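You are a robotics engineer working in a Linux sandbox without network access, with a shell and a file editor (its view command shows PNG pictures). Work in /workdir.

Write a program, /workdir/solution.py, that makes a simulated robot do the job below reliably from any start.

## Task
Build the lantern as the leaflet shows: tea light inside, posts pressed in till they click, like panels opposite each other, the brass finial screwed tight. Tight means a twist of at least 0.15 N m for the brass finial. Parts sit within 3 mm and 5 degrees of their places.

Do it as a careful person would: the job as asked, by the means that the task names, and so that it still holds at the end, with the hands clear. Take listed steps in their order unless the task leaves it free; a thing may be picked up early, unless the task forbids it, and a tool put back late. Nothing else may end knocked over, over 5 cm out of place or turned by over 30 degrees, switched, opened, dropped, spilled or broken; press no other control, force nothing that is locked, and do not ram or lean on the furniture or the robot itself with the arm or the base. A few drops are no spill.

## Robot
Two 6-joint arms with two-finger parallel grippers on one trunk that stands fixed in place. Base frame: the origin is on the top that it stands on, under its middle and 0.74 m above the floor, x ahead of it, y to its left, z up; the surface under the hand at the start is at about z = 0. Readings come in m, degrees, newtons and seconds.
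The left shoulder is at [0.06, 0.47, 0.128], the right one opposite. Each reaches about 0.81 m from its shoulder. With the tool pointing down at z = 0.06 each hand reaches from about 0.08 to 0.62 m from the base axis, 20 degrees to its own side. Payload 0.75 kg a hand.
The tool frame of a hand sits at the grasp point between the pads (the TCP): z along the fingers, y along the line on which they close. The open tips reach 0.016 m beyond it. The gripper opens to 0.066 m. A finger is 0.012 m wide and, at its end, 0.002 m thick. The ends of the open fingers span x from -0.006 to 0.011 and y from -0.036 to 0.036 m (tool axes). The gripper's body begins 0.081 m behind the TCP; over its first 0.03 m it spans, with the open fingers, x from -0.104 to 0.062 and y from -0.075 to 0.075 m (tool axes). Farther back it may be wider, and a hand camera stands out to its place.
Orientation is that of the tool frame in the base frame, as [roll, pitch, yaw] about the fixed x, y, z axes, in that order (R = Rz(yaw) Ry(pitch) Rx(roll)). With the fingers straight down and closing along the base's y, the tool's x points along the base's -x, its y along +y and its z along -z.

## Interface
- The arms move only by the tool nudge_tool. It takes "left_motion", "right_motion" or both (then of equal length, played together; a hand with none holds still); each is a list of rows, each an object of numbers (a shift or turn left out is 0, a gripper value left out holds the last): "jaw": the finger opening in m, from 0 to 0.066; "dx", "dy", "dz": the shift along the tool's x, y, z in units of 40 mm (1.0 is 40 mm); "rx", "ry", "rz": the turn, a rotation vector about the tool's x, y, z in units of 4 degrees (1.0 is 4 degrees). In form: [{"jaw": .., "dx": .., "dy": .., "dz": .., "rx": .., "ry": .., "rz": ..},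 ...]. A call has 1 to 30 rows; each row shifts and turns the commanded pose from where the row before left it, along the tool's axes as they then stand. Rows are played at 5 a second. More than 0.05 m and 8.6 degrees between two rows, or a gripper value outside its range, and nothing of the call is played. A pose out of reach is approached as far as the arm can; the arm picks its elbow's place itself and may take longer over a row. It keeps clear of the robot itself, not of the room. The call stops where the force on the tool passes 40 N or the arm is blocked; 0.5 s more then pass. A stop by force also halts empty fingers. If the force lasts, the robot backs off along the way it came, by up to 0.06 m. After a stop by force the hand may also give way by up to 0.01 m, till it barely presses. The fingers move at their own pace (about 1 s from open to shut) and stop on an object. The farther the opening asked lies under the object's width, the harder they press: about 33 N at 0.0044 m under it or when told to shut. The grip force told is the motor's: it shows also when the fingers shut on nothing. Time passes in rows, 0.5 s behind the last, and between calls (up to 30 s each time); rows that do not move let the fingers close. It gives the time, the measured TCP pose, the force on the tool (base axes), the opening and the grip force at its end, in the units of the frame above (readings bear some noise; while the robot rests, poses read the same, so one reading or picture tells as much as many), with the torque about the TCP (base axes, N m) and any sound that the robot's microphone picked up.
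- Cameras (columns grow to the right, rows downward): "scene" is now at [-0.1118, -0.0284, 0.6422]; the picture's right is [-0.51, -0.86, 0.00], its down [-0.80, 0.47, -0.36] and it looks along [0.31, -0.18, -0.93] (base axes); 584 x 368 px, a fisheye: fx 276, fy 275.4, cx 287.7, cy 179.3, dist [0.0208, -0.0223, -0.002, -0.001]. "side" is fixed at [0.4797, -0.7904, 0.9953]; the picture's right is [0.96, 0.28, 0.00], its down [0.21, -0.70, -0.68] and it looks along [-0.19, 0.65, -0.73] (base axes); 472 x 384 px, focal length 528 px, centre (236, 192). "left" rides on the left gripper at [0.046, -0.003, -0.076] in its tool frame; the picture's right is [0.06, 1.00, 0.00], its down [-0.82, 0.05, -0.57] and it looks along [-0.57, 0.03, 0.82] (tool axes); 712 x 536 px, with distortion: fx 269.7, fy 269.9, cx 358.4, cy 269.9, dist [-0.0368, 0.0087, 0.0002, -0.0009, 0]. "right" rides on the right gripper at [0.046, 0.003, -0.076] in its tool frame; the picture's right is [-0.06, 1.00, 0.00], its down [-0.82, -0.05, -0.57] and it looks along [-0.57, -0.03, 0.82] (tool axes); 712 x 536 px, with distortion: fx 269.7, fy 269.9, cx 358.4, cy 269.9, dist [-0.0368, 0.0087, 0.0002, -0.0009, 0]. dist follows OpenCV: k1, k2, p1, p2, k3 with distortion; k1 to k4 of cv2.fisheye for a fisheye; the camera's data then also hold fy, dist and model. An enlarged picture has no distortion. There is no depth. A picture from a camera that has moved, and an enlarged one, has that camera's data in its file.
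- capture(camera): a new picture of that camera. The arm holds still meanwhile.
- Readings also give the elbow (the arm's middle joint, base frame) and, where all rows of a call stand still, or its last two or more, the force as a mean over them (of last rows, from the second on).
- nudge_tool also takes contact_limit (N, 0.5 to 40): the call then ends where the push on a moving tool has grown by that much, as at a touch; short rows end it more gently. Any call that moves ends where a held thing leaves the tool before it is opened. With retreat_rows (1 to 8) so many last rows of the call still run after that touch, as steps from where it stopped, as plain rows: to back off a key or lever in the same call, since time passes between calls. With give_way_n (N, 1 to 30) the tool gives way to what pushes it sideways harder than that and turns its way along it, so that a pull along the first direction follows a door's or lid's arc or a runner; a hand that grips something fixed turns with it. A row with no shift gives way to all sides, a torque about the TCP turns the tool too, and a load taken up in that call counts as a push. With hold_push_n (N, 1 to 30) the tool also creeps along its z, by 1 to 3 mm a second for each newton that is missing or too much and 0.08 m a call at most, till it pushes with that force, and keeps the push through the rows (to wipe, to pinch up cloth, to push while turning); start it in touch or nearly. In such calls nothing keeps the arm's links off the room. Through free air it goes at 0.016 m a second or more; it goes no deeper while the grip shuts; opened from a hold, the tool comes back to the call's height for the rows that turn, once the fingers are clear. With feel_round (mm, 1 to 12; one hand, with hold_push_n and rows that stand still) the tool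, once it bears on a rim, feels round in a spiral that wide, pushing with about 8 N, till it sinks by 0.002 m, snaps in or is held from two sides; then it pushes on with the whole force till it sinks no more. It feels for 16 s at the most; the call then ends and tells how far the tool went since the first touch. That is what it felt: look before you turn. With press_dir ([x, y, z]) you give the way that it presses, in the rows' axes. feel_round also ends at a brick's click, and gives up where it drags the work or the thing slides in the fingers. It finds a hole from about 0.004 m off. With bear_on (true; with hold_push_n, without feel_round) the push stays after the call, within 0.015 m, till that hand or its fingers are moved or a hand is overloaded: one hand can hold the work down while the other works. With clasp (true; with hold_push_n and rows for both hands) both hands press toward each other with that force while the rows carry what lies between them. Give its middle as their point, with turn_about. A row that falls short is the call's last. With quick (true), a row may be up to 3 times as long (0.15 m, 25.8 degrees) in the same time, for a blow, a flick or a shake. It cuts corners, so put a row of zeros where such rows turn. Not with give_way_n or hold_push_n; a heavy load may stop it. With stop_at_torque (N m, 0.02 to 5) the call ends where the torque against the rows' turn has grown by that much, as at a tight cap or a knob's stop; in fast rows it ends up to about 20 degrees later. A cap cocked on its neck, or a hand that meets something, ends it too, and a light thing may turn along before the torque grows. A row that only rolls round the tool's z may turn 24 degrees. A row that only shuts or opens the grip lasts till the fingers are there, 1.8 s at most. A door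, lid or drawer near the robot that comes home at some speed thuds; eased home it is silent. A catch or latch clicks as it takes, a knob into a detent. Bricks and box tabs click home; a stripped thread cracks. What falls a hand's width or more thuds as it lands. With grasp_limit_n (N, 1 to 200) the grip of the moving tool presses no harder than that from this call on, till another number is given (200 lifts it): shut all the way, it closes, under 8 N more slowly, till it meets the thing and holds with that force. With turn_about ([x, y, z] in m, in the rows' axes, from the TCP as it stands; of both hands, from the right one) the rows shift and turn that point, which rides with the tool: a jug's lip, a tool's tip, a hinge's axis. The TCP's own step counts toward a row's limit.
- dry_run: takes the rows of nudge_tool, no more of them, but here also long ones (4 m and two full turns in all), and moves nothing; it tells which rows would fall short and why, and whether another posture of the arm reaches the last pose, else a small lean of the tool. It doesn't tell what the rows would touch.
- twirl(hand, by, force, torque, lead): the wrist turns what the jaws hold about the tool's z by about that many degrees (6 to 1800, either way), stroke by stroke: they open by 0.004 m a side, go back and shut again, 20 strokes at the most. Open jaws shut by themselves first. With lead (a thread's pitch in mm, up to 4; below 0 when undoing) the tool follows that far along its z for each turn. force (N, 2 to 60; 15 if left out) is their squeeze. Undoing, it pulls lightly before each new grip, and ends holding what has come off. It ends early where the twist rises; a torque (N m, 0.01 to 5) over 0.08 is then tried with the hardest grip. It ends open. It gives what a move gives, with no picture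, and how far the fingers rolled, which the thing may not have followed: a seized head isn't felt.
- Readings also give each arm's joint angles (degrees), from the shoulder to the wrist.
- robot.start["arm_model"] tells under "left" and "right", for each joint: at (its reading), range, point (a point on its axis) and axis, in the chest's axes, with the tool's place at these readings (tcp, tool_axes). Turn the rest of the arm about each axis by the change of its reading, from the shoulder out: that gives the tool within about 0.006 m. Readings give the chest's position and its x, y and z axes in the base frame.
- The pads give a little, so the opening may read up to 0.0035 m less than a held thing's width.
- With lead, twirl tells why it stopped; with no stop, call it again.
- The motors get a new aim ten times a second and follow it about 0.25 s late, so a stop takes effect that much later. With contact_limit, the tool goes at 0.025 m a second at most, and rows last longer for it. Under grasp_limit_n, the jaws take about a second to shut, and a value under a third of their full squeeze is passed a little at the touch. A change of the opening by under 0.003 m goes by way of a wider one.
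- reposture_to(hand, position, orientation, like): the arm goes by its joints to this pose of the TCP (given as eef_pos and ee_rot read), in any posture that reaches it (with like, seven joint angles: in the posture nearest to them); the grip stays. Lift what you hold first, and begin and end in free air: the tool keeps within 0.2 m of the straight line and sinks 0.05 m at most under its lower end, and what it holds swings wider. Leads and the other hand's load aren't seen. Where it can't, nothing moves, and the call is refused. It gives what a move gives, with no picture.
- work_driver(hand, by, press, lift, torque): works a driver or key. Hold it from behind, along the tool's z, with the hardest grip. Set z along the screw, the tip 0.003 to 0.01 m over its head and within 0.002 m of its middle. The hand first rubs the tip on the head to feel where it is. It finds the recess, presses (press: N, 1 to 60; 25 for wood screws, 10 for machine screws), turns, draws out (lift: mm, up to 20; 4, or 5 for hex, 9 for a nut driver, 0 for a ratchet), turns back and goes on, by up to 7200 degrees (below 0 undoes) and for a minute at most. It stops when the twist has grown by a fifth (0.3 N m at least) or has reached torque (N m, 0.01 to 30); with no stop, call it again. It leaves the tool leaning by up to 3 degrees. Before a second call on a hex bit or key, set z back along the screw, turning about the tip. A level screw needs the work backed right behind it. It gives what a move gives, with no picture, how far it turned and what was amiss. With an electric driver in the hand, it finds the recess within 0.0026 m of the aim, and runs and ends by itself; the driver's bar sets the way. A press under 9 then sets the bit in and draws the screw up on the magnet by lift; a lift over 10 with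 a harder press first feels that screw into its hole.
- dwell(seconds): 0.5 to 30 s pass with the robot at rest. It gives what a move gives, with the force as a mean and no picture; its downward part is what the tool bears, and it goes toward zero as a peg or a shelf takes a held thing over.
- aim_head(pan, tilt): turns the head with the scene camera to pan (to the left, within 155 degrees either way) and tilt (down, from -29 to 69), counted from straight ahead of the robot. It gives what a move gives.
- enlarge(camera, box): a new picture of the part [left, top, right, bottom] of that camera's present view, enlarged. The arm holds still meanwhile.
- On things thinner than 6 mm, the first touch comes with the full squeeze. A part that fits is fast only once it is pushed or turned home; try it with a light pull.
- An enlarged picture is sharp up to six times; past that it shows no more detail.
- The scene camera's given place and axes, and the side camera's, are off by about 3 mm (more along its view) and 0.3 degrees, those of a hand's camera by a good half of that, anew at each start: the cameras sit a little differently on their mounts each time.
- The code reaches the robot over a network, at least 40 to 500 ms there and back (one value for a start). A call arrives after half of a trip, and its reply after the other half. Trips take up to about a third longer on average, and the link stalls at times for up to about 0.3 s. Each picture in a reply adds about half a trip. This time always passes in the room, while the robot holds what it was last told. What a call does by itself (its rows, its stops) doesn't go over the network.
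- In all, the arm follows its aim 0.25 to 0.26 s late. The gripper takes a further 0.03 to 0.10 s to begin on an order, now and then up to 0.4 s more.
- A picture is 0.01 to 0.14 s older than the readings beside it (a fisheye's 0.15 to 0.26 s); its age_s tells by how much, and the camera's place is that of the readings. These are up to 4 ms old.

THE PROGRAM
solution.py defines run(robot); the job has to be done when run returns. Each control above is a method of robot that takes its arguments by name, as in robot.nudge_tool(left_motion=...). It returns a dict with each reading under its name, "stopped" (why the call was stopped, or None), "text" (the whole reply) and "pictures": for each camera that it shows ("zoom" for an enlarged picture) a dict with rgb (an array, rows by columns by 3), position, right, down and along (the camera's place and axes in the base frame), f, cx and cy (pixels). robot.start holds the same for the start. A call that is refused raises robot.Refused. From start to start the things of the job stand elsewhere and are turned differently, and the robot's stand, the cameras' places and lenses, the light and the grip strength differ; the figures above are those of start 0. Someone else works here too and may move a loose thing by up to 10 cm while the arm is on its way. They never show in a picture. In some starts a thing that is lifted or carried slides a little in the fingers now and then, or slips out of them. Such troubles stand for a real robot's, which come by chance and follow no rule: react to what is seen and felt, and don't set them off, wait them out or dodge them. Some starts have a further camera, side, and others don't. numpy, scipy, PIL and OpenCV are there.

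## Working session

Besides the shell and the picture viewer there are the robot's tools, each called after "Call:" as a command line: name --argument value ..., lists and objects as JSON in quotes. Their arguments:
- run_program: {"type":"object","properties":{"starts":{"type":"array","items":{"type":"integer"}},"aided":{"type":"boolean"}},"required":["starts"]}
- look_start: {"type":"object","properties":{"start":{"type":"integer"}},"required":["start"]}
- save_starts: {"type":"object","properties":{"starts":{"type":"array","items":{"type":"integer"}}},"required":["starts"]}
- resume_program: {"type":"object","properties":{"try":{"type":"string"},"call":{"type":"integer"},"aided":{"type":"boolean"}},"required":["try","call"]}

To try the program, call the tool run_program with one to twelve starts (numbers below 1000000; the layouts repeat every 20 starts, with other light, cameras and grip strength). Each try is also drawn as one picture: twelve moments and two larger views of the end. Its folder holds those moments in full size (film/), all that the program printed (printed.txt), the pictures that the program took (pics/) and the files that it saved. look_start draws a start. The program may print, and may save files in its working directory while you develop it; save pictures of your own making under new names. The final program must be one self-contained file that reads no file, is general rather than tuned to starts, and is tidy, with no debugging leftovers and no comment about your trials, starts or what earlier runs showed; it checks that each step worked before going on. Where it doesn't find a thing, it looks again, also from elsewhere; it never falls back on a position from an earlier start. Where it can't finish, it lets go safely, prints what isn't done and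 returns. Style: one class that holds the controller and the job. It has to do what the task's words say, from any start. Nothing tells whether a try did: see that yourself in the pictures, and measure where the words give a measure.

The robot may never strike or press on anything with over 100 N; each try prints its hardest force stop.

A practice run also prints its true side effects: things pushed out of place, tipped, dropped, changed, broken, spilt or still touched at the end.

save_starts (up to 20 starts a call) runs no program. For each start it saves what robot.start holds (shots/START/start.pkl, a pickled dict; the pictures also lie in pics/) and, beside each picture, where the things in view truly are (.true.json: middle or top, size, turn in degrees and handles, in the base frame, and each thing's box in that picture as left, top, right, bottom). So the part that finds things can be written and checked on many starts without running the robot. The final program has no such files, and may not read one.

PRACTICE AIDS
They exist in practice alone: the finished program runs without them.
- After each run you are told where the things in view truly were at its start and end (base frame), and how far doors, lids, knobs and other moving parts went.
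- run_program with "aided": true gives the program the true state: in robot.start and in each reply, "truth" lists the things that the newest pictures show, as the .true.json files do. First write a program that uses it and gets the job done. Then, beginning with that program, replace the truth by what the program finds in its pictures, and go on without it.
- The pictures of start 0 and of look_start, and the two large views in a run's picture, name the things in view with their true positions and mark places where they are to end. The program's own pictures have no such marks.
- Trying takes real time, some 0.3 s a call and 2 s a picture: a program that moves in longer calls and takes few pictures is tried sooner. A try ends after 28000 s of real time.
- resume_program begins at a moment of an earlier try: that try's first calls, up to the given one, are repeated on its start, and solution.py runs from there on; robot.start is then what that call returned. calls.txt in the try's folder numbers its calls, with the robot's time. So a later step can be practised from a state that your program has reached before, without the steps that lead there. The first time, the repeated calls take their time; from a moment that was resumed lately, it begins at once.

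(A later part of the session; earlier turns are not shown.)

```bash
cd /workdir; ls; wc src/*.py; cat src/a_geom.py src/c_arm.py
```

```text
__pycache__
dev
out
pics
runs
shots
solution.py
src
start0
  296  1991 14749 src/a_geom.py
  316  2155 16932 src/b_vision.py
  363  2133 18177 src/c_arm.py
  200  1305 11934 src/d_look.py
  127   993  7944 src/e_plan.py
  523  3121 28531 src/f_job.py
 1825 11698 98267 total
"""Builds the art deco lantern of the leaflet with two arms.

All places are kept in the board's frame: its origin lies on the table under the middle of the
lantern, its axes run along the grid that is printed on the mat.  That grid tells where each camera
truly is, and so also how the arms' readings err.  Parts are found by fitting the edges of their
known shapes to the pictures.  Lengths are in metres and angles in degrees, unless said otherwise.
"""
from collections import Counter
from types import SimpleNamespace

import cv2
import numpy as np
from scipy.spatial.transform import Rotation

MM = 0.001
DEG = np.pi / 180
UP = np.array([0.0, 0.0, 1.0])
HANDS = ("left", "right")
CORNERS = ((1, -1), (-1, -1), (1, 1), (-1, 1))


# ---------------------------------------------------------------------------- poses

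def pose(at=(0, 0, 0), turn=(0, 0, 0)):
    """The pose with this origin, turned by this rotation vector."""
    result = np.eye(4)
    result[:3, :3] = cv2.Rodrigues(np.array(turn, float) * DEG)[0]
    result[:3, 3] = at
    return result


def inverse(frame):
    result = np.eye(4)
    result[:3, :3] = frame[:3, :3].T
    result[:3, 3] = -frame[:3, 3] @ frame[:3, :3]
    return result


def carry(frame, points):
    """Points given in a frame, in the axes in which the frame is given."""
    return np.asarray(points) @ frame[:3, :3].T + frame[:3, 3]


def gap(start, end):
    """Shift and turn (radians) from one pose to another, along the outer axes."""
    turn = Rotation.from_matrix(end[:3, :3] @ start[:3, :3].T).as_rotvec()
    return np.r_[end[:3, 3] - start[:3, 3], turn]


def moved(frame, step):
    """The pose after a step as gap() gives it."""
    result = pose(turn=np.asarray(step[3:]) / DEG) @ frame
    result[:3, 3] = frame[:3, 3] + step[:3]
    return result


def raised(frame, height):
    return pose(UP * height) @ frame


def turned(frame, turns):
    """The frame turned about its own z in so many even steps."""
    return [frame @ pose(turn=(0, 0, yaw)) for yaw in np.arange(turns) * 360 / turns]


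def yaw_of(frame):
    return np.arctan2(frame[1, 0] - frame[0, 1], frame[0, 0] + frame[1, 1]) / DEG


def lean_of(frame):
    return np.arccos(np.clip(frame[2, 2], -1, 1)) / DEG


def unit(vectors):
    return vectors / (np.linalg.norm(vectors, axis=-1, keepdims=True) + 1e-12)


# ---------------------------------------------------------------------------- shapes, drawn in mm

def ring(z, width, sides=4, at=(0, 0), depth=None):
    angles = (np.arange(sides) + 0.5) * 2 * np.pi / sides
    radius = 0.5 / np.cos(np.pi / sides)
    return np.c_[at[0] + width * radius * np.cos(angles),
                 at[1] + (depth or width) * radius * np.sin(angles), np.full(sides, z)] * MM


def loft(low, high):
    """The convex solid between two rings.  Its edges hold both ends and both faces' normals."""
    def ahead(points):
        return np.roll(points, -1, 0)
    sides = unit(np.cross(ahead(low) - low, high - low))
    top = np.tile(unit(np.cross(high[1] - high[0], high[2] - high[1])), (len(low), 1))
    normals = np.r_[sides, top[:1], -top[:1]]
    corners = np.r_[low, high]
    edges = np.r_[np.stack([low, ahead(low), sides, -top], 1), np.stack([high, ahead(high), sides, top], 1),
                  np.stack([low, high, sides, np.roll(sides, 1, 0)], 1)]
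    return SimpleNamespace(corners=corners, edges=edges,
                           planes=np.c_[normals, -(corners @ normals.T).max(0)])


def prism(low, high, width, sides=4, at=(0, 0), top=None):
    return loft(ring(low, width, sides, at), ring(high, top or width, sides, at))


def lathe(sides, *profile):
    """Solids stacked along a profile of heights and widths; where two meet flush, they share one edge."""
    solids = [prism(low, high, width, sides, top=top) for (low, width), (high, top) in zip(profile, profile[1:]) if high > low]
    for below, above in list(zip(solids, solids[1:]))[::-1]:
        if np.allclose(below.corners[sides:], above.corners[:sides]):
            below.edges[sides:2 * sides, 3] = above.edges[:sides, 2]
            above.edges = above.edges[sides:]
    return solids


def block(xs, ys, zs):
    return loft(*[ring(z, xs[1] - xs[0], 4, (np.mean(xs), np.mean(ys)), ys[1] - ys[0]) for z in zs])


def marks(points, normal=UP, closed=True):
    """Lines that show on a face, such as the rim of a hole."""
    normals = np.tile(normal, (len(points), 1))
    return np.stack([points, np.roll(points, -1, 0), normals, normals], 1)[:None if closed else -1]


def along_edges(edges, spacing):
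    """Evenly spread points on edges, and the edge of each."""
    counts = np.maximum(np.linalg.norm(edges[:, 1] - edges[:, 0], axis=1) / spacing, 1).astype(int)
    shares = np.concatenate([(np.arange(count) + 0.5) / count for count in counts])
    edges = np.repeat(edges, counts, 0)
    return edges[:, 0] + shares[:, None] * (edges[:, 1] - edges[:, 0]), edges


def shape(solids, lines=(), spacing=2, colour=None, lies=(), **facts):
    """A thing made of convex solids: points on its edges and in its body for the cameras, and a skin for clearances."""
    outline = np.concatenate([solid.edges for solid in solids])
    points, edges = along_edges(np.concatenate([outline, *lines]), spacing * MM)
    corners = np.concatenate([solid.corners for solid in solids])
    skin = np.r_[corners, along_edges(outline, 0.011)[0]]
    skin = skin[np.unique(np.round(skin / 0.004), axis=0, return_index=True)[1]]
    main = solids[0].corners
    body = np.random.default_rng(0).dirichlet(np.full(len(main), 2 / len(main)), 30) @ main
    return SimpleNamespace(solids=solids, points=points, tangents=unit(edges[:, 1] - edges[:, 0]), faces=edges[:, 2:],
                           corners=corners, skin=skin, body=np.r_[body, 2 * main.mean(0) - body], middle=main.mean(0),
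                           colour=colour, lies=lies, **facts)


def joined(form, other, seat):
    """A shape with another one fixed to it."""
    added = dict(points=carry(seat, other.points), corners=carry(seat, other.corners), skin=carry(seat, other.skin),
                 tangents=other.tangents @ seat[:3, :3].T, faces=other.faces @ seat[:3, :3].T)
    return SimpleNamespace(**{**vars(form), "solids": form.solids + placed(other.solids, seat),
                              **{key: np.concatenate([getattr(form, key), more]) for key, more in added.items()}})


def placed(solids, frame):
    back = inverse(frame)
    return [SimpleNamespace(corners=carry(frame, solid.corners), planes=solid.planes @ back) for solid in solids]


def distances(points, solids):
    """How far each point lies outside each solid (below zero inside it)."""
    planes = np.concatenate([solid.planes for solid in solids])
    starts = np.cumsum([0] + [len(solid.planes) for solid in solids[:-1]])
    return np.maximum.reduceat(points @ planes[:, :3].T + planes[:, 3], starts, 1)


def in_sight(points, eye, solids):
    """Which points no solid hides from the eye."""
    result, ways = np.ones(len(points), bool), unit(points - eye)
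    for solid in solids:
        middle = solid.corners.mean(0)
        size, far = np.linalg.norm(solid.corners - middle, axis=1).max(), np.linalg.norm(middle - eye)
        chosen = np.flatnonzero(result & (far <= size or ways @ (middle - eye) > np.sqrt(far ** 2 - size ** 2)))
        if len(chosen):
            here = solid.planes[:, :3] @ points[chosen].T + solid.planes[:, 3:] + 0.15 * MM
            slope = solid.planes[:, :3] @ eye[:, None] + solid.planes[:, 3:] - here
            cross = -here / np.where(abs(slope) < 1e-9, 1e-9, slope)
            result[chosen] = (cross * (slope < 0)).max(0).clip(0) >= np.where(slope < 0, 1, cross).min(0).clip(None, 1)
    return result


def groove_lines():
    lines = []
    for yaw in (0, 90, 180, 270):
        side = pose(turn=(0, 0, yaw))
        lines += [marks(carry(side, np.array([[8, y, 10], [8, y, 116]]) * MM), side[:3, 0], False) for y in (-2, 2)]
    return lines


def finger(opening, side):
    """The two solids of one finger in the tool's frame."""
    inner = opening / MM / 2
    rings = [ring(z, width, 4, (x, side * (inner + near + thick / 2)), thick) for z, width, x, near, thick in
             ((-80, 60, 0, 6, 24), (-35, 41, 0, 3, 22), (16, 12, 2, 0, 3))]
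    return [loft(rings[0], rings[1]), loft(rings[1], rings[2])]


# ---------------------------------------------------------------------------- the kit and the robot

MAT = 9 * MM
PITCH = np.array([0.00998, 0.01])
GRID_START = np.array([0.0001, 0.005])
SOCKET = 48
SOCKETS = [(x * SOCKET, y * SOCKET) for x, y in CORNERS]

LOW_TILTS = (15, 30, 0, 42, -15, -30, 7, 22, 36, -7, -22)

# width: between the fingers; turns: how many ways round it looks the same; grips: the fingers' tilt and the height of
# their tips on it (mm), best first; lift: how far it is raised from where it stands; rims: how high above its seat it
# may catch on something on the way down; foot: how far a corner of its foot and of its socket lie from the middle along
# each axis, and how far from that corner the leaning foot rests on the rim (mm); leans: to be tried, about each axis
PANEL = shape([block((-43.5, 43.5), (-1.5, 1.5), (0, 104))], spacing=3, width=0.003, turns=2,
              grips=[(10, 58), (20, 70), (0, 48), (30, 78), (-10, 58), (40, 84), (-20, 70), (50, 86), (-30, 78), (-42, 84)],
              lift=0.032, rims=[0.114, 0.106])
SHAPES = {
    "base": shape([prism(0, 11.7, 135.6), prism(11.7, 22.2, 124)],
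                  [marks(ring(22.2, 40.2, 24))] + [marks(ring(22.2, 16.8, 4, at)) for at in SOCKETS], 3, "black", turns=4),
    "tea light": shape([prism(0, 23.8, 37.7, 24), prism(23.8, 40, 9, 8, top=3)], [marks(ring(23.8, 30, 24))], 2, "white",
                       width=0.038, turns=24, lies=(90, 140), grips=[(tilt, 15) for tilt in LOW_TILTS], lift=0.02, rims=[0.010],
                       foot=(13.3, 14.2, 36), leans=(5, 3.5)),
    "post": shape([prism(0, 116, 16), prism(116, 121, 6.2, 12), prism(121, 124, 6.2, 12, top=2.5)], groove_lines(), 3, "black",
                  width=0.016, turns=4, lies=(90,), grips=[(tilt, height) for height in (48, 66) for tilt in (30, 20, 40, 8, -15, -30)],
                  lift=0.032, rims=[0.010], foot=(8, 8.4, 13.8), leans=(8, 5.5, 3)),
    "tree panel": PANEL,
    "sunburst panel": PANEL,
    "roof": shape([prism(0, 8.1, 124), prism(8.1, 22, 55.6), prism(22, 45, 7.7), prism(45, 57, 5.8, 12)],
                  [marks(ring(8.1, 7.5, 12, at)) for at in SOCKETS], 3, "black",
                  width=0.056, turns=4, grips=[(tilt, 11) for tilt in LOW_TILTS], lift=0.02, rims=[0.008]),
    "copper step": shape([prism(0, 12, 41.7)], [marks(ring(12, 9))], 2, "copper", width=0.042, turns=4,
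                         grips=[(tilt, 3) for tilt in LOW_TILTS], lift=0.02, rims=[0.035, 0.023]),
    "black step": shape([prism(0, 12, 27.8)], [marks(ring(12, 9))], 1.5, "black", width=0.028, turns=4,
                        grips=[(tilt, 3) for tilt in LOW_TILTS], lift=0.02, rims=[0.023, 0.011]),
    "finial": shape(lathe(12, (0, 23), (14, 23), (16, 14.8), (20.5, 14.8), (22, 8.5), (27, 8.5), (36, 1.2)), (), 1.5, "brass",
                    width=0.023, turns=24, lies=(116, 90),
                    grips=[(tilt, 3) for tilt in sorted(LOW_TILTS, key=abs)], lift=0.02, rims=[0.011]),
}

# The leaflet's steps, each with the seat of its part in the frame of the base
STEPS = [(kind, pose(np.array(at) * MM, (0, 0, yaw))) for kind, at, yaw in (
    ("tea light", (0, 0, 12), 0), *[("post", (x, y, 12), 0) for x, y in SOCKETS],
    ("tree panel", (0, SOCKET, 22), 0), ("tree panel", (0, -SOCKET, 22), 0),
    ("sunburst panel", (SOCKET, 0, 22), 90), ("sunburst panel", (-SOCKET, 0, 22), 90),
    ("roof", (0, 0, 128), 0), ("copper step", (0, 0, 150), 0), ("black step", (0, 0, 162), 0), ("finial", (0, 0, 174), 0))]

BOARD = block((-100, 200), (-295, 295), (0, 9))
BOARD_SIDES = block((-100, 200), (-295, 295), (-900, 900))
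HOLDER = block((-72, 27), (149, 246), (9, 29))
RACK = block((-72, 114), (-259, -151), (9, 29))
TABLE = block((-900, 900), (-900, 900), (-50, 0))
LEAFLET = loft(ring(0, 215, 4, (318, 8), 450), ring(270, 110, 4, (370, 8), 450))
TRAYS = [block((3, 265), sorted((side * 317, side * 520)), (0, 55)) for side in (1, -1)]
SHIRTS = [loft(ring(55, 220, 4, (135, y), 170), ring(125, 110, 4, (135, y), 80)) for y in (420, -420)]
WALLS = [block((-900, 900), (655, 700), (0, 900)), block((450, 500), (-900, 900), (0, 900))]
SURROUNDINGS = [LEAFLET] + TRAYS + SHIRTS + WALLS

PAD = np.array([0.001, 0.0, 0.009])
LENS = block((40, 61), (-9, 9), (-90, -70))
PALM = [block((-32, 31), (-76, 76), (-104, -80)), block((-33, 28), (-26, 26), (-215, -104)),
        block((-104, -33), (-28, 28), (-136, -92))]
FINGER_SKIN = np.minimum(shape(finger(0, 1)).skin, [1, 1, 0.014])
PALM_SKIN = shape(PALM + [LENS]).skin
MAST = [prism(0, 30, 124, 8), prism(30, 135, 64, 8), loft(ring(135, 64, 8), ring(420, 64, 8, (-105, 0)))]
PEDESTAL = [prism(0, 170, 204, 8), block((-230, 0), (-75, 75), (0, 90))]

LYING = 45

POST_HOLES = [pose((x * MM, y * MM, MAT)) for x in (5, -50) for y in (225, 170)]
PANEL_SLOTS = [pose((x * MM, -0.205, MAT), (0, 0, 90)) for x in (-57, -5, 47, 99)]
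LOOSE = ("roof", "tea light", "copper step", "black step", "finial")
VANTAGES = ((-90, 0, 0, 0.15, 0.22), (-20, -15, 0.08, 0.17, 0.21), (-110, 25, 0.03, 0.12, 0.19),
            (-60, -15, 0.1, 0.08, 0.19), (-45, 0, 0.06, 0.1, 0.2), (-75, -15, 0.12, 0.12, 0.18))
LOOKOUTS = np.array([(0.16, -0.22, 0), (0.02, -0.28, 0), (0, 0.28, 0), (0.14, 0.2, 0), (0.14, 0, 0), (0, 0.11, 0), (0, -0.11, 0),
                     (-0.14, 0.22, 0), (-0.14, -0.22, 0), (-0.12, 0, 0)])


def level_grid(half_x, half_y, cell, height):
    return np.stack(np.meshgrid(np.arange(-half_x, half_x, cell), np.arange(-half_y, half_y, cell), [height],
                                indexing="ij"), -1)[:, :, 0]


def floor_at(points, floors=(BOARD,)):
    """The height of the table, or of the highest of some level solids on it, under points."""
    flat, heights = np.reshape(points, (-1, 3)) * [1, 1, 0], [0]
    for solid in floors:
        top = solid.corners[:, 2].max()
        heights = np.maximum(heights, top * (distances(flat + UP * (top - 0.003), [solid])[:, 0] < 0))
    return heights.reshape(np.shape(points)[:-1])


def resting(form, spot, yaw, lean, spin=0, floors=(BOARD,)):
    """The pose of a shape that leans toward a bearing, with its body over a spot and its lowest point on the floor."""
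    frame = pose(turn=(0, 0, yaw)) @ pose(turn=(0, lean, 0)) @ pose(turn=(0, 0, spin))
    frame[:2, 3] = (spot - carry(frame, form.middle))[:2]
    points = carry(frame, form.points)
    frame[2, 3] = (floor_at(points, floors) - points[:, 2]).max()
< truncated lines 313-400 >
...=errors.ravel(), errors=np.zeros((8, 6)), sightings=[], held=None)

    def read_pose(self, hand):
        turn = Rotation.from_euler("xyz", self.readings[hand + "_ee_rot"], degrees=True).as_rotvec(degrees=True)
        return pose(self.readings[hand + "_eef_pos"], turn)

    def links(self, hand, joints):
        """The frames of the arm's foot, its six joints and the tool, as the motors reckon them."""
        upper, fore, tool = self.arms[hand].lengths
        frames = [pose(self.arms[hand].shoulder)]
        for angle, axis, length in zip(joints, JOINT_AXES, (0, 0, upper, fore, 0, 0)):
            frames.append(frames[-1] @ pose(UP * length, axis * angle / DEG))
        return frames + [frames[-1] @ pose(UP * tool)]

    def joints(self, hand, read):
        upper, fore, tool = self.arms[hand].lengths
        x, y, z = read[:3, 3] - tool * read[:3, 2] - self.arms[hand].shoulder
        waist = np.arctan2(y, x)
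        elbow = np.arccos(np.clip((x * x + y * y + z * z - upper ** 2 - fore ** 2) / (2 * upper * fore), -1, 1))
        shoulder = np.arctan2(np.hypot(x, y), z) - np.arctan2(fore * np.sin(elbow), upper + fore * np.cos(elbow))
        wrist = (pose(turn=(0, -(shoulder + elbow) / DEG, 0)) @ pose(turn=(0, 0, -waist / DEG)) @ read)[:3, :3]
        return np.array([waist, shoulder, elbow, np.arctan2(wrist[1, 2], wrist[0, 2]),
                         np.arccos(np.clip(wrist[2, 2], -1, 1)), np.arctan2(wrist[2, 1], -wrist[2, 0])])

    def warp(self, hand, frames):
        """What turns a read pose into the true one in the board's frame, at this posture."""
        result = self.stand
        for frame, error in zip(frames, self.arms[hand].errors):
            result = result @ frame @ moved(np.eye(4), error) @ inverse(frame)
        return result

    def tool_at(self, hand, joints):
        frames = self.links(hand, joints)
        return self.warp(hand, frames[:7]) @ frames[7]

    def posture(self, hand):
        return self.joints(hand, self.read_pose(hand))

    def tool(self, hand):
        return self.tool_at(hand, self.posture(hand))

    def posture_for(self, hand, tool, rounds=3):
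        """The joint readings at which the tool truly has this pose."""
        joints = self.joints(hand, inverse(self.stand) @ tool)
        for _ in range(rounds):
            joints = self.joints(hand, inverse(self.warp(hand, self.links(hand, joints)[:7])) @ tool)
        return joints

    def lens_frames(self, hand, read_lens):
        return self.links(hand, self.joints(hand, read_lens @ inverse(self.arms[hand].mount)))[:7] + [read_lens]

    def calibrate(self, hand, read_lens, true_lens, covariance):
        """Adds a sighting of the grid and finds the small errors of the links that explain all sightings best."""
        arm = self.arms[hand]
        noise = np.linalg.inv(np.linalg.cholesky(covariance + np.diag([0.35 * MM] * 3 + [0.07 * DEG] * 3) ** 2))
        frames = self.lens_frames(hand, read_lens)
        slopes = np.hstack([doubt([1 / MM] * 3, [1 / DEG] * 3, self.stand @ frame,
                                  self.stand[:3, :3] @ (frame - read_lens)[:3, 3]) for frame in frames])
        arm.sightings.append((frames, true_lens, noise, noise @ slopes * arm.error_sizes))
        slopes = np.vstack([sighting[3] for sighting in arm.sightings])
        for _ in range(2):
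            misses = np.concatenate([noise @ gap(self.warp(hand, frames) @ frames[7], seen)
                                     for frames, seen, noise, _ in arm.sightings])
            step = np.linalg.solve(slopes.T @ slopes + np.eye(48), slopes.T @ misses - arm.errors.ravel() / arm.error_sizes)
            arm.errors = arm.errors + (step * arm.error_sizes).reshape(8, 6)

    # ------------------------------------------------------------------------ moving

    def nudge(self, hand, rows, **options):
        """Plays rows and tells what cut them short, if anything did; the next rows then begin where the arm is."""
        arm, reply = self.arms[hand], self.ask("nudge_tool", **{hand + "_motion": rows}, **options)
        if reply["stopped"]:
            arm.aim, arm.planned = self.read_pose(hand), self.posture(hand)
        elif "out of reach" in reply["text"]:
            arm.planned = self.posture(hand)
            arm.aim = self.links(hand, arm.planned + arm.sag + FRICTION * arm.way)[7]
            return "out of reach"
        return reply["stopped"]

    def rows(self, hand, aims):
        rows, arm = [], self.arms[hand]
        for aim in aims:
            step = gap(arm.aim, aim)
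            count = int(max(np.linalg.norm(step[:3]) / 0.045, np.linalg.norm(step[3:]) / (8 * DEG))) + 1
            for _ in range(count):
                local = (step.reshape(2, 3) / count) @ arm.aim[:3, :3] / [[0.04], [4 * DEG]]
                rows.append(dict(zip(("dx", "dy", "dz", "rx", "ry", "rz"), local.ravel().tolist())))
                arm.aim = moved(arm.aim, step / count)
        return rows

    def play(self, hand, aims, jaw=None):
        rows = self.rows(hand, aims)
        if jaw is not None:
            rows[0]["jaw"] = float(jaw)
        for first in range(0, len(rows), 30):
            stopped = self.nudge(hand, rows[first:first + 30])
            if stopped:
                raise Mishap(f"the {hand} arm was stopped: {stopped}")

    def follow(self, hand, path, jaw=None, gain=0.7, push=0):
        """Moves through postures, aiming beyond each by what friction, weight and a push hold the joints back.

        The gain tells how much of the miss at the end is put down to weight; it is nought where things may touch.
        """
        arm, aims = self.arms[hand], []
        starts = [self.posture(hand) if arm.planned is None else arm.planned, *path]
        for before, joints, extra in zip(starts, path, np.broadcast_to(push, (len(path), 6))):
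            arm.way = np.clip(arm.way + (joints - before) / (0.06 * DEG), -1, 1)
            aims.append(self.links(hand, np.clip(joints + arm.sag + FRICTION * arm.way + extra, *JOINT_RANGE))[7])
        arm.planned = path[-1]
        self.play(hand, aims, jaw)
        arm.sag = np.clip(arm.sag + gain * np.clip(path[-1] - self.posture(hand), -DEG, DEG), -2.5 * DEG, 2.5 * DEG)

    def line(self, hand, start, goal, pace):
        """Postures along a straight line of the tool, so far apart, ending gently."""
        step = gap(start, goal)
        count = int(max(np.linalg.norm(step[:3]), 0.2 * np.linalg.norm(step[3:])) / pace) + 1
        shares = [*np.arange(1, count) / count, *([1 - 0.3 / count] if count > 1 else []), 1]
        return [self.posture_for(hand, moved(start, step * share)) for share in shares]

    def glide(self, hand, goal, pace=0.012, **options):
        self.follow(hand, self.line(hand, self.tool(hand), goal, pace), **options)

    def approach(self, hand, goal, back, point=PAD, short=0.0, slack=1.2 * MM, tries=4):
        """Comes to a pose, or a share short of it, from some way back and with every joint sliding.

        That can be repeated closely, so it is done again until a point of the tool arrives where it should.
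        """
        end = self.posture_for(hand, goal)
        run = end - self.posture_for(hand, pose(back) @ goal)
        run = np.copysign(np.maximum(abs(run), 0.25 * DEG), run)
        path = [end - run * (short + share * (1 - short)) for share in (1, 1, 0.65, 0.35, 0.15, 0)]
        for _ in range(tries):
            self.follow(hand, path, gain=0.55)
            miss = carry(self.tool(hand), point) - carry(self.tool_at(hand, path[-1]), point)
            self.note('near', np.round(miss * 1000, 1), gmm(self.tool_at(hand, path[-1]), self.tool(hand))[3:])
            if np.linalg.norm(miss * [1, 1, 0.7]) < slack:
                return True
        return False

    def bear_down(self, hand, forces=(0,), drive=0, point=PAD):
        """Aims where the arm is, but for these forces in turn, straight down at a point of the tool.

        Only the shoulder is helped over its friction (drive: 1 down, -1 up), so that nothing pushes sideways.
        """
        arm, joints = self.arms[hand], self.posture(hand)
        frames = self.links(hand, joints)
        levers = [np.cross(frame[:3, :3] @ axis, carry(frames[7], point) - frame[:3, 3])[2]
                  for frame, axis in zip(frames[1:], JOINT_AXES)]
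        arm.planned, arm.way = joints, np.eye(6)[1] * drive
        self.follow(hand, [joints] * len(forces), gain=0, push=-np.outer(forces, levers) / STIFFNESS)

    def roll(self, hand, angle, pace, **options):
        """Turns the last joint alone, by so much a row, and tells whether something stopped it."""
        arm, count = self.arms[hand], int(np.ceil(abs(angle) / pace))
        arm.aim, arm.planned = arm.aim @ pose(turn=(0, 0, angle)), arm.planned + np.eye(6)[5] * angle * DEG
        return bool(self.nudge(hand, [{"rz": angle / count / 4}] * count, **options))

    def set_jaw(self, hand, opening):
        self.nudge(hand, [{"jaw": float(opening)}])

    # ------------------------------------------------------------------------ keeping clear

    def fixtures(self):
        pedestals = [solid for arm in self.arms.values() for solid in placed(PEDESTAL, self.stand @ pose(arm.shoulder * [1, 1, 0]))]
        return placed([TABLE, BOARD, HOLDER, RACK] + SURROUNDINGS, np.eye(4)) + placed(MAST, self.stand) + pedestals

    def part_solids(self, without=()):
        return [solid for name, part in self.parts.items() if name not in without and part.pose is not None
                for solid in placed(part.shape.solids, part.pose)]

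    def arm_solids(self, hand, lens=True):
        opening, joints = self.readings[hand + "_width"], self.posture(hand)
        frames = self.links(hand, joints)
        gripper = finger(opening, 1) + finger(opening, -1) + PALM + [LENS] * lens
        return (placed(gripper, self.tool_at(hand, joints))
                + placed([prism(-35, 335, 84)], self.stand @ frames[2]) + placed([prism(-35, 335, 84)], self.stand @ frames[3]))

    def obstacles(self, hand, without=()):
        other = HANDS[hand == "left"]
        return self.fixtures() + self.part_solids((*without, self.arms[hand].held)) + self.arm_solids(other)

    def hand_skin(self, opening, load=None):
        """Points on the gripper, and on what it holds, with the room that each needs."""
        blade = FINGER_SKIN + [0, opening / 2, 0]
        points = np.r_[blade, blade * [1, -1, 1], PALM_SKIN]
        room = np.interp(points[:, 2], (-0.08, 0.0), (0.005, 0.002))
        if load is not None:
            points, room = np.r_[points, load], np.r_[room, np.zeros(len(load))]
        return points, room

    def clearance(self, hand, joints, tool, skin, solids):
        """How far the elbow, the forearm and the gripper stay from the solids."""
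        frames = self.links(hand, joints)
        arm = carry(self.stand, np.r_[carry(frames[2], [ELBOW]), np.linspace(frames[3][:3, 3], frames[5][:3, 3], 9)])
        points, room = np.r_[arm, carry(tool, skin[0])], np.r_[np.full(10, 0.045), skin[1]]
        near = [solid for solid, far in zip(solids, distances(points[::16], solids).min(0)) if far < 0.11]
        return min((distances(points, near).min(1) - room).min(), 0.05) if near else 0.05

    def load_skin(self, hand):
        part = self.parts.get(self.arms[hand].held)
        return carry(part.hold, part.shape.skin) if part else None

    def route(self, hand, goal, jaw, care):
        """Postures that lead to a pose by the joints, rising on the way as far as they must to keep clear.

        The room that is wanted grows with the distance from both ends, and with the care (0 to 1).
        """
        start, end = self.posture(hand), self.posture_for(hand, goal)
        skin = self.hand_skin(max(jaw, self.readings[hand + "_width"]), self.load_skin(hand))
        solids = self.obstacles(hand)

        def room(joints):
            tool = self.tool_at(hand, joints)
            return self.clearance(hand, joints, tool, skin, solids), tool[:3, 3]

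        def between(first, second, pace):
            count = int(np.linalg.norm((second - first) * LEVERS) / pace) + 1
            return list(np.linspace(first, second, count + 1)[1:])

        def free(first, second):
            path = between(first, second, 0.02)
            for joints in path[1::3] + path[0::3] + path[2::3]:
                clear, at = room(joints)
                if clear < min(0.005 + 0.015 * care, *[0.8 * near - 2 * MM + 0.1 * care * np.linalg.norm(at - there)
                                                       for near, there in ends]):
                    return False
            return True

        def lifts(joints):
            read = self.links(hand, joints)[7]
            inward = unit((self.arms[hand].shoulder - read[:3, 3]) * [1, 1, 0])
            lifted = [self.joints(hand, pose((UP + back * inward) * height) @ read)
                      for height in (0.02, 0.045, 0.075, 0.11, 0.16, 0.22) for back in (0, 0.6)]
            lifted += [joints + np.array([0, -1, 0, 0, 1, 0]) * angle * DEG for angle in (6, 12, 20, 30)]
            lifted += [self.joints(hand, read @ pose((side, 0, -0.15 * abs(side)))) for side in (0.06, -0.06)]
            return [joints] + [each for each in lifted if reachable(each) and free(joints, each)]

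        ends = [room(start), room(end)]
        vias = (start, end)
        if not free(*vias):
            ups, downs = lifts(start), lifts(end)
            pairs = sorted([(up, down) for up in ups for down in downs],
                           key=lambda pair: np.linalg.norm((np.array(pair) - [start, end]) * LEVERS, axis=1).sum())
            vias = next((pair for pair in pairs if free(*pair)), None)
            if vias is None:
                return None
        path = [start] + between(start, vias[0], 0.02) + between(*vias, 0.04) + between(vias[1], end, 0.02)
        while len(path) > 1 and np.allclose(path[-1], end):
            path.pop()
        return path[1:] + [end + 0.3 * (path[-1] - end), end]

    def travel(self, hand, goal, jaw=None, direct=False):
        for care in (1, 0.4, 0.1):
            path = self.route(hand, goal, jaw or 0, care)
            if path:
                return self.follow(hand, path, jaw)
        if direct:
            raise Mishap(f"the {hand} arm finds no clear way")
        self.travel(hand, raised(self.parking(hand), 0.06), direct=True)
        return self.travel(hand, goal, jaw, True)

    def parking(self, hand):
        side = 1 if hand == "left" else -1
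        return self.stand @ grasp(-10 * side, 0, self.arms[hand].shoulder + [0.22, -0.02 * side, 0.14])

    def parked(self, hand):
        return np.linalg.norm(gap(self.tool(hand), self.parking(hand))[:3]) < 0.03

    def park(self, hand):
        if not self.parked(hand):
            self.travel(hand, self.parking(hand))

    def make_room(self, hand=None):
        for other in HANDS:
            if other != hand:
                self.park(other)
```

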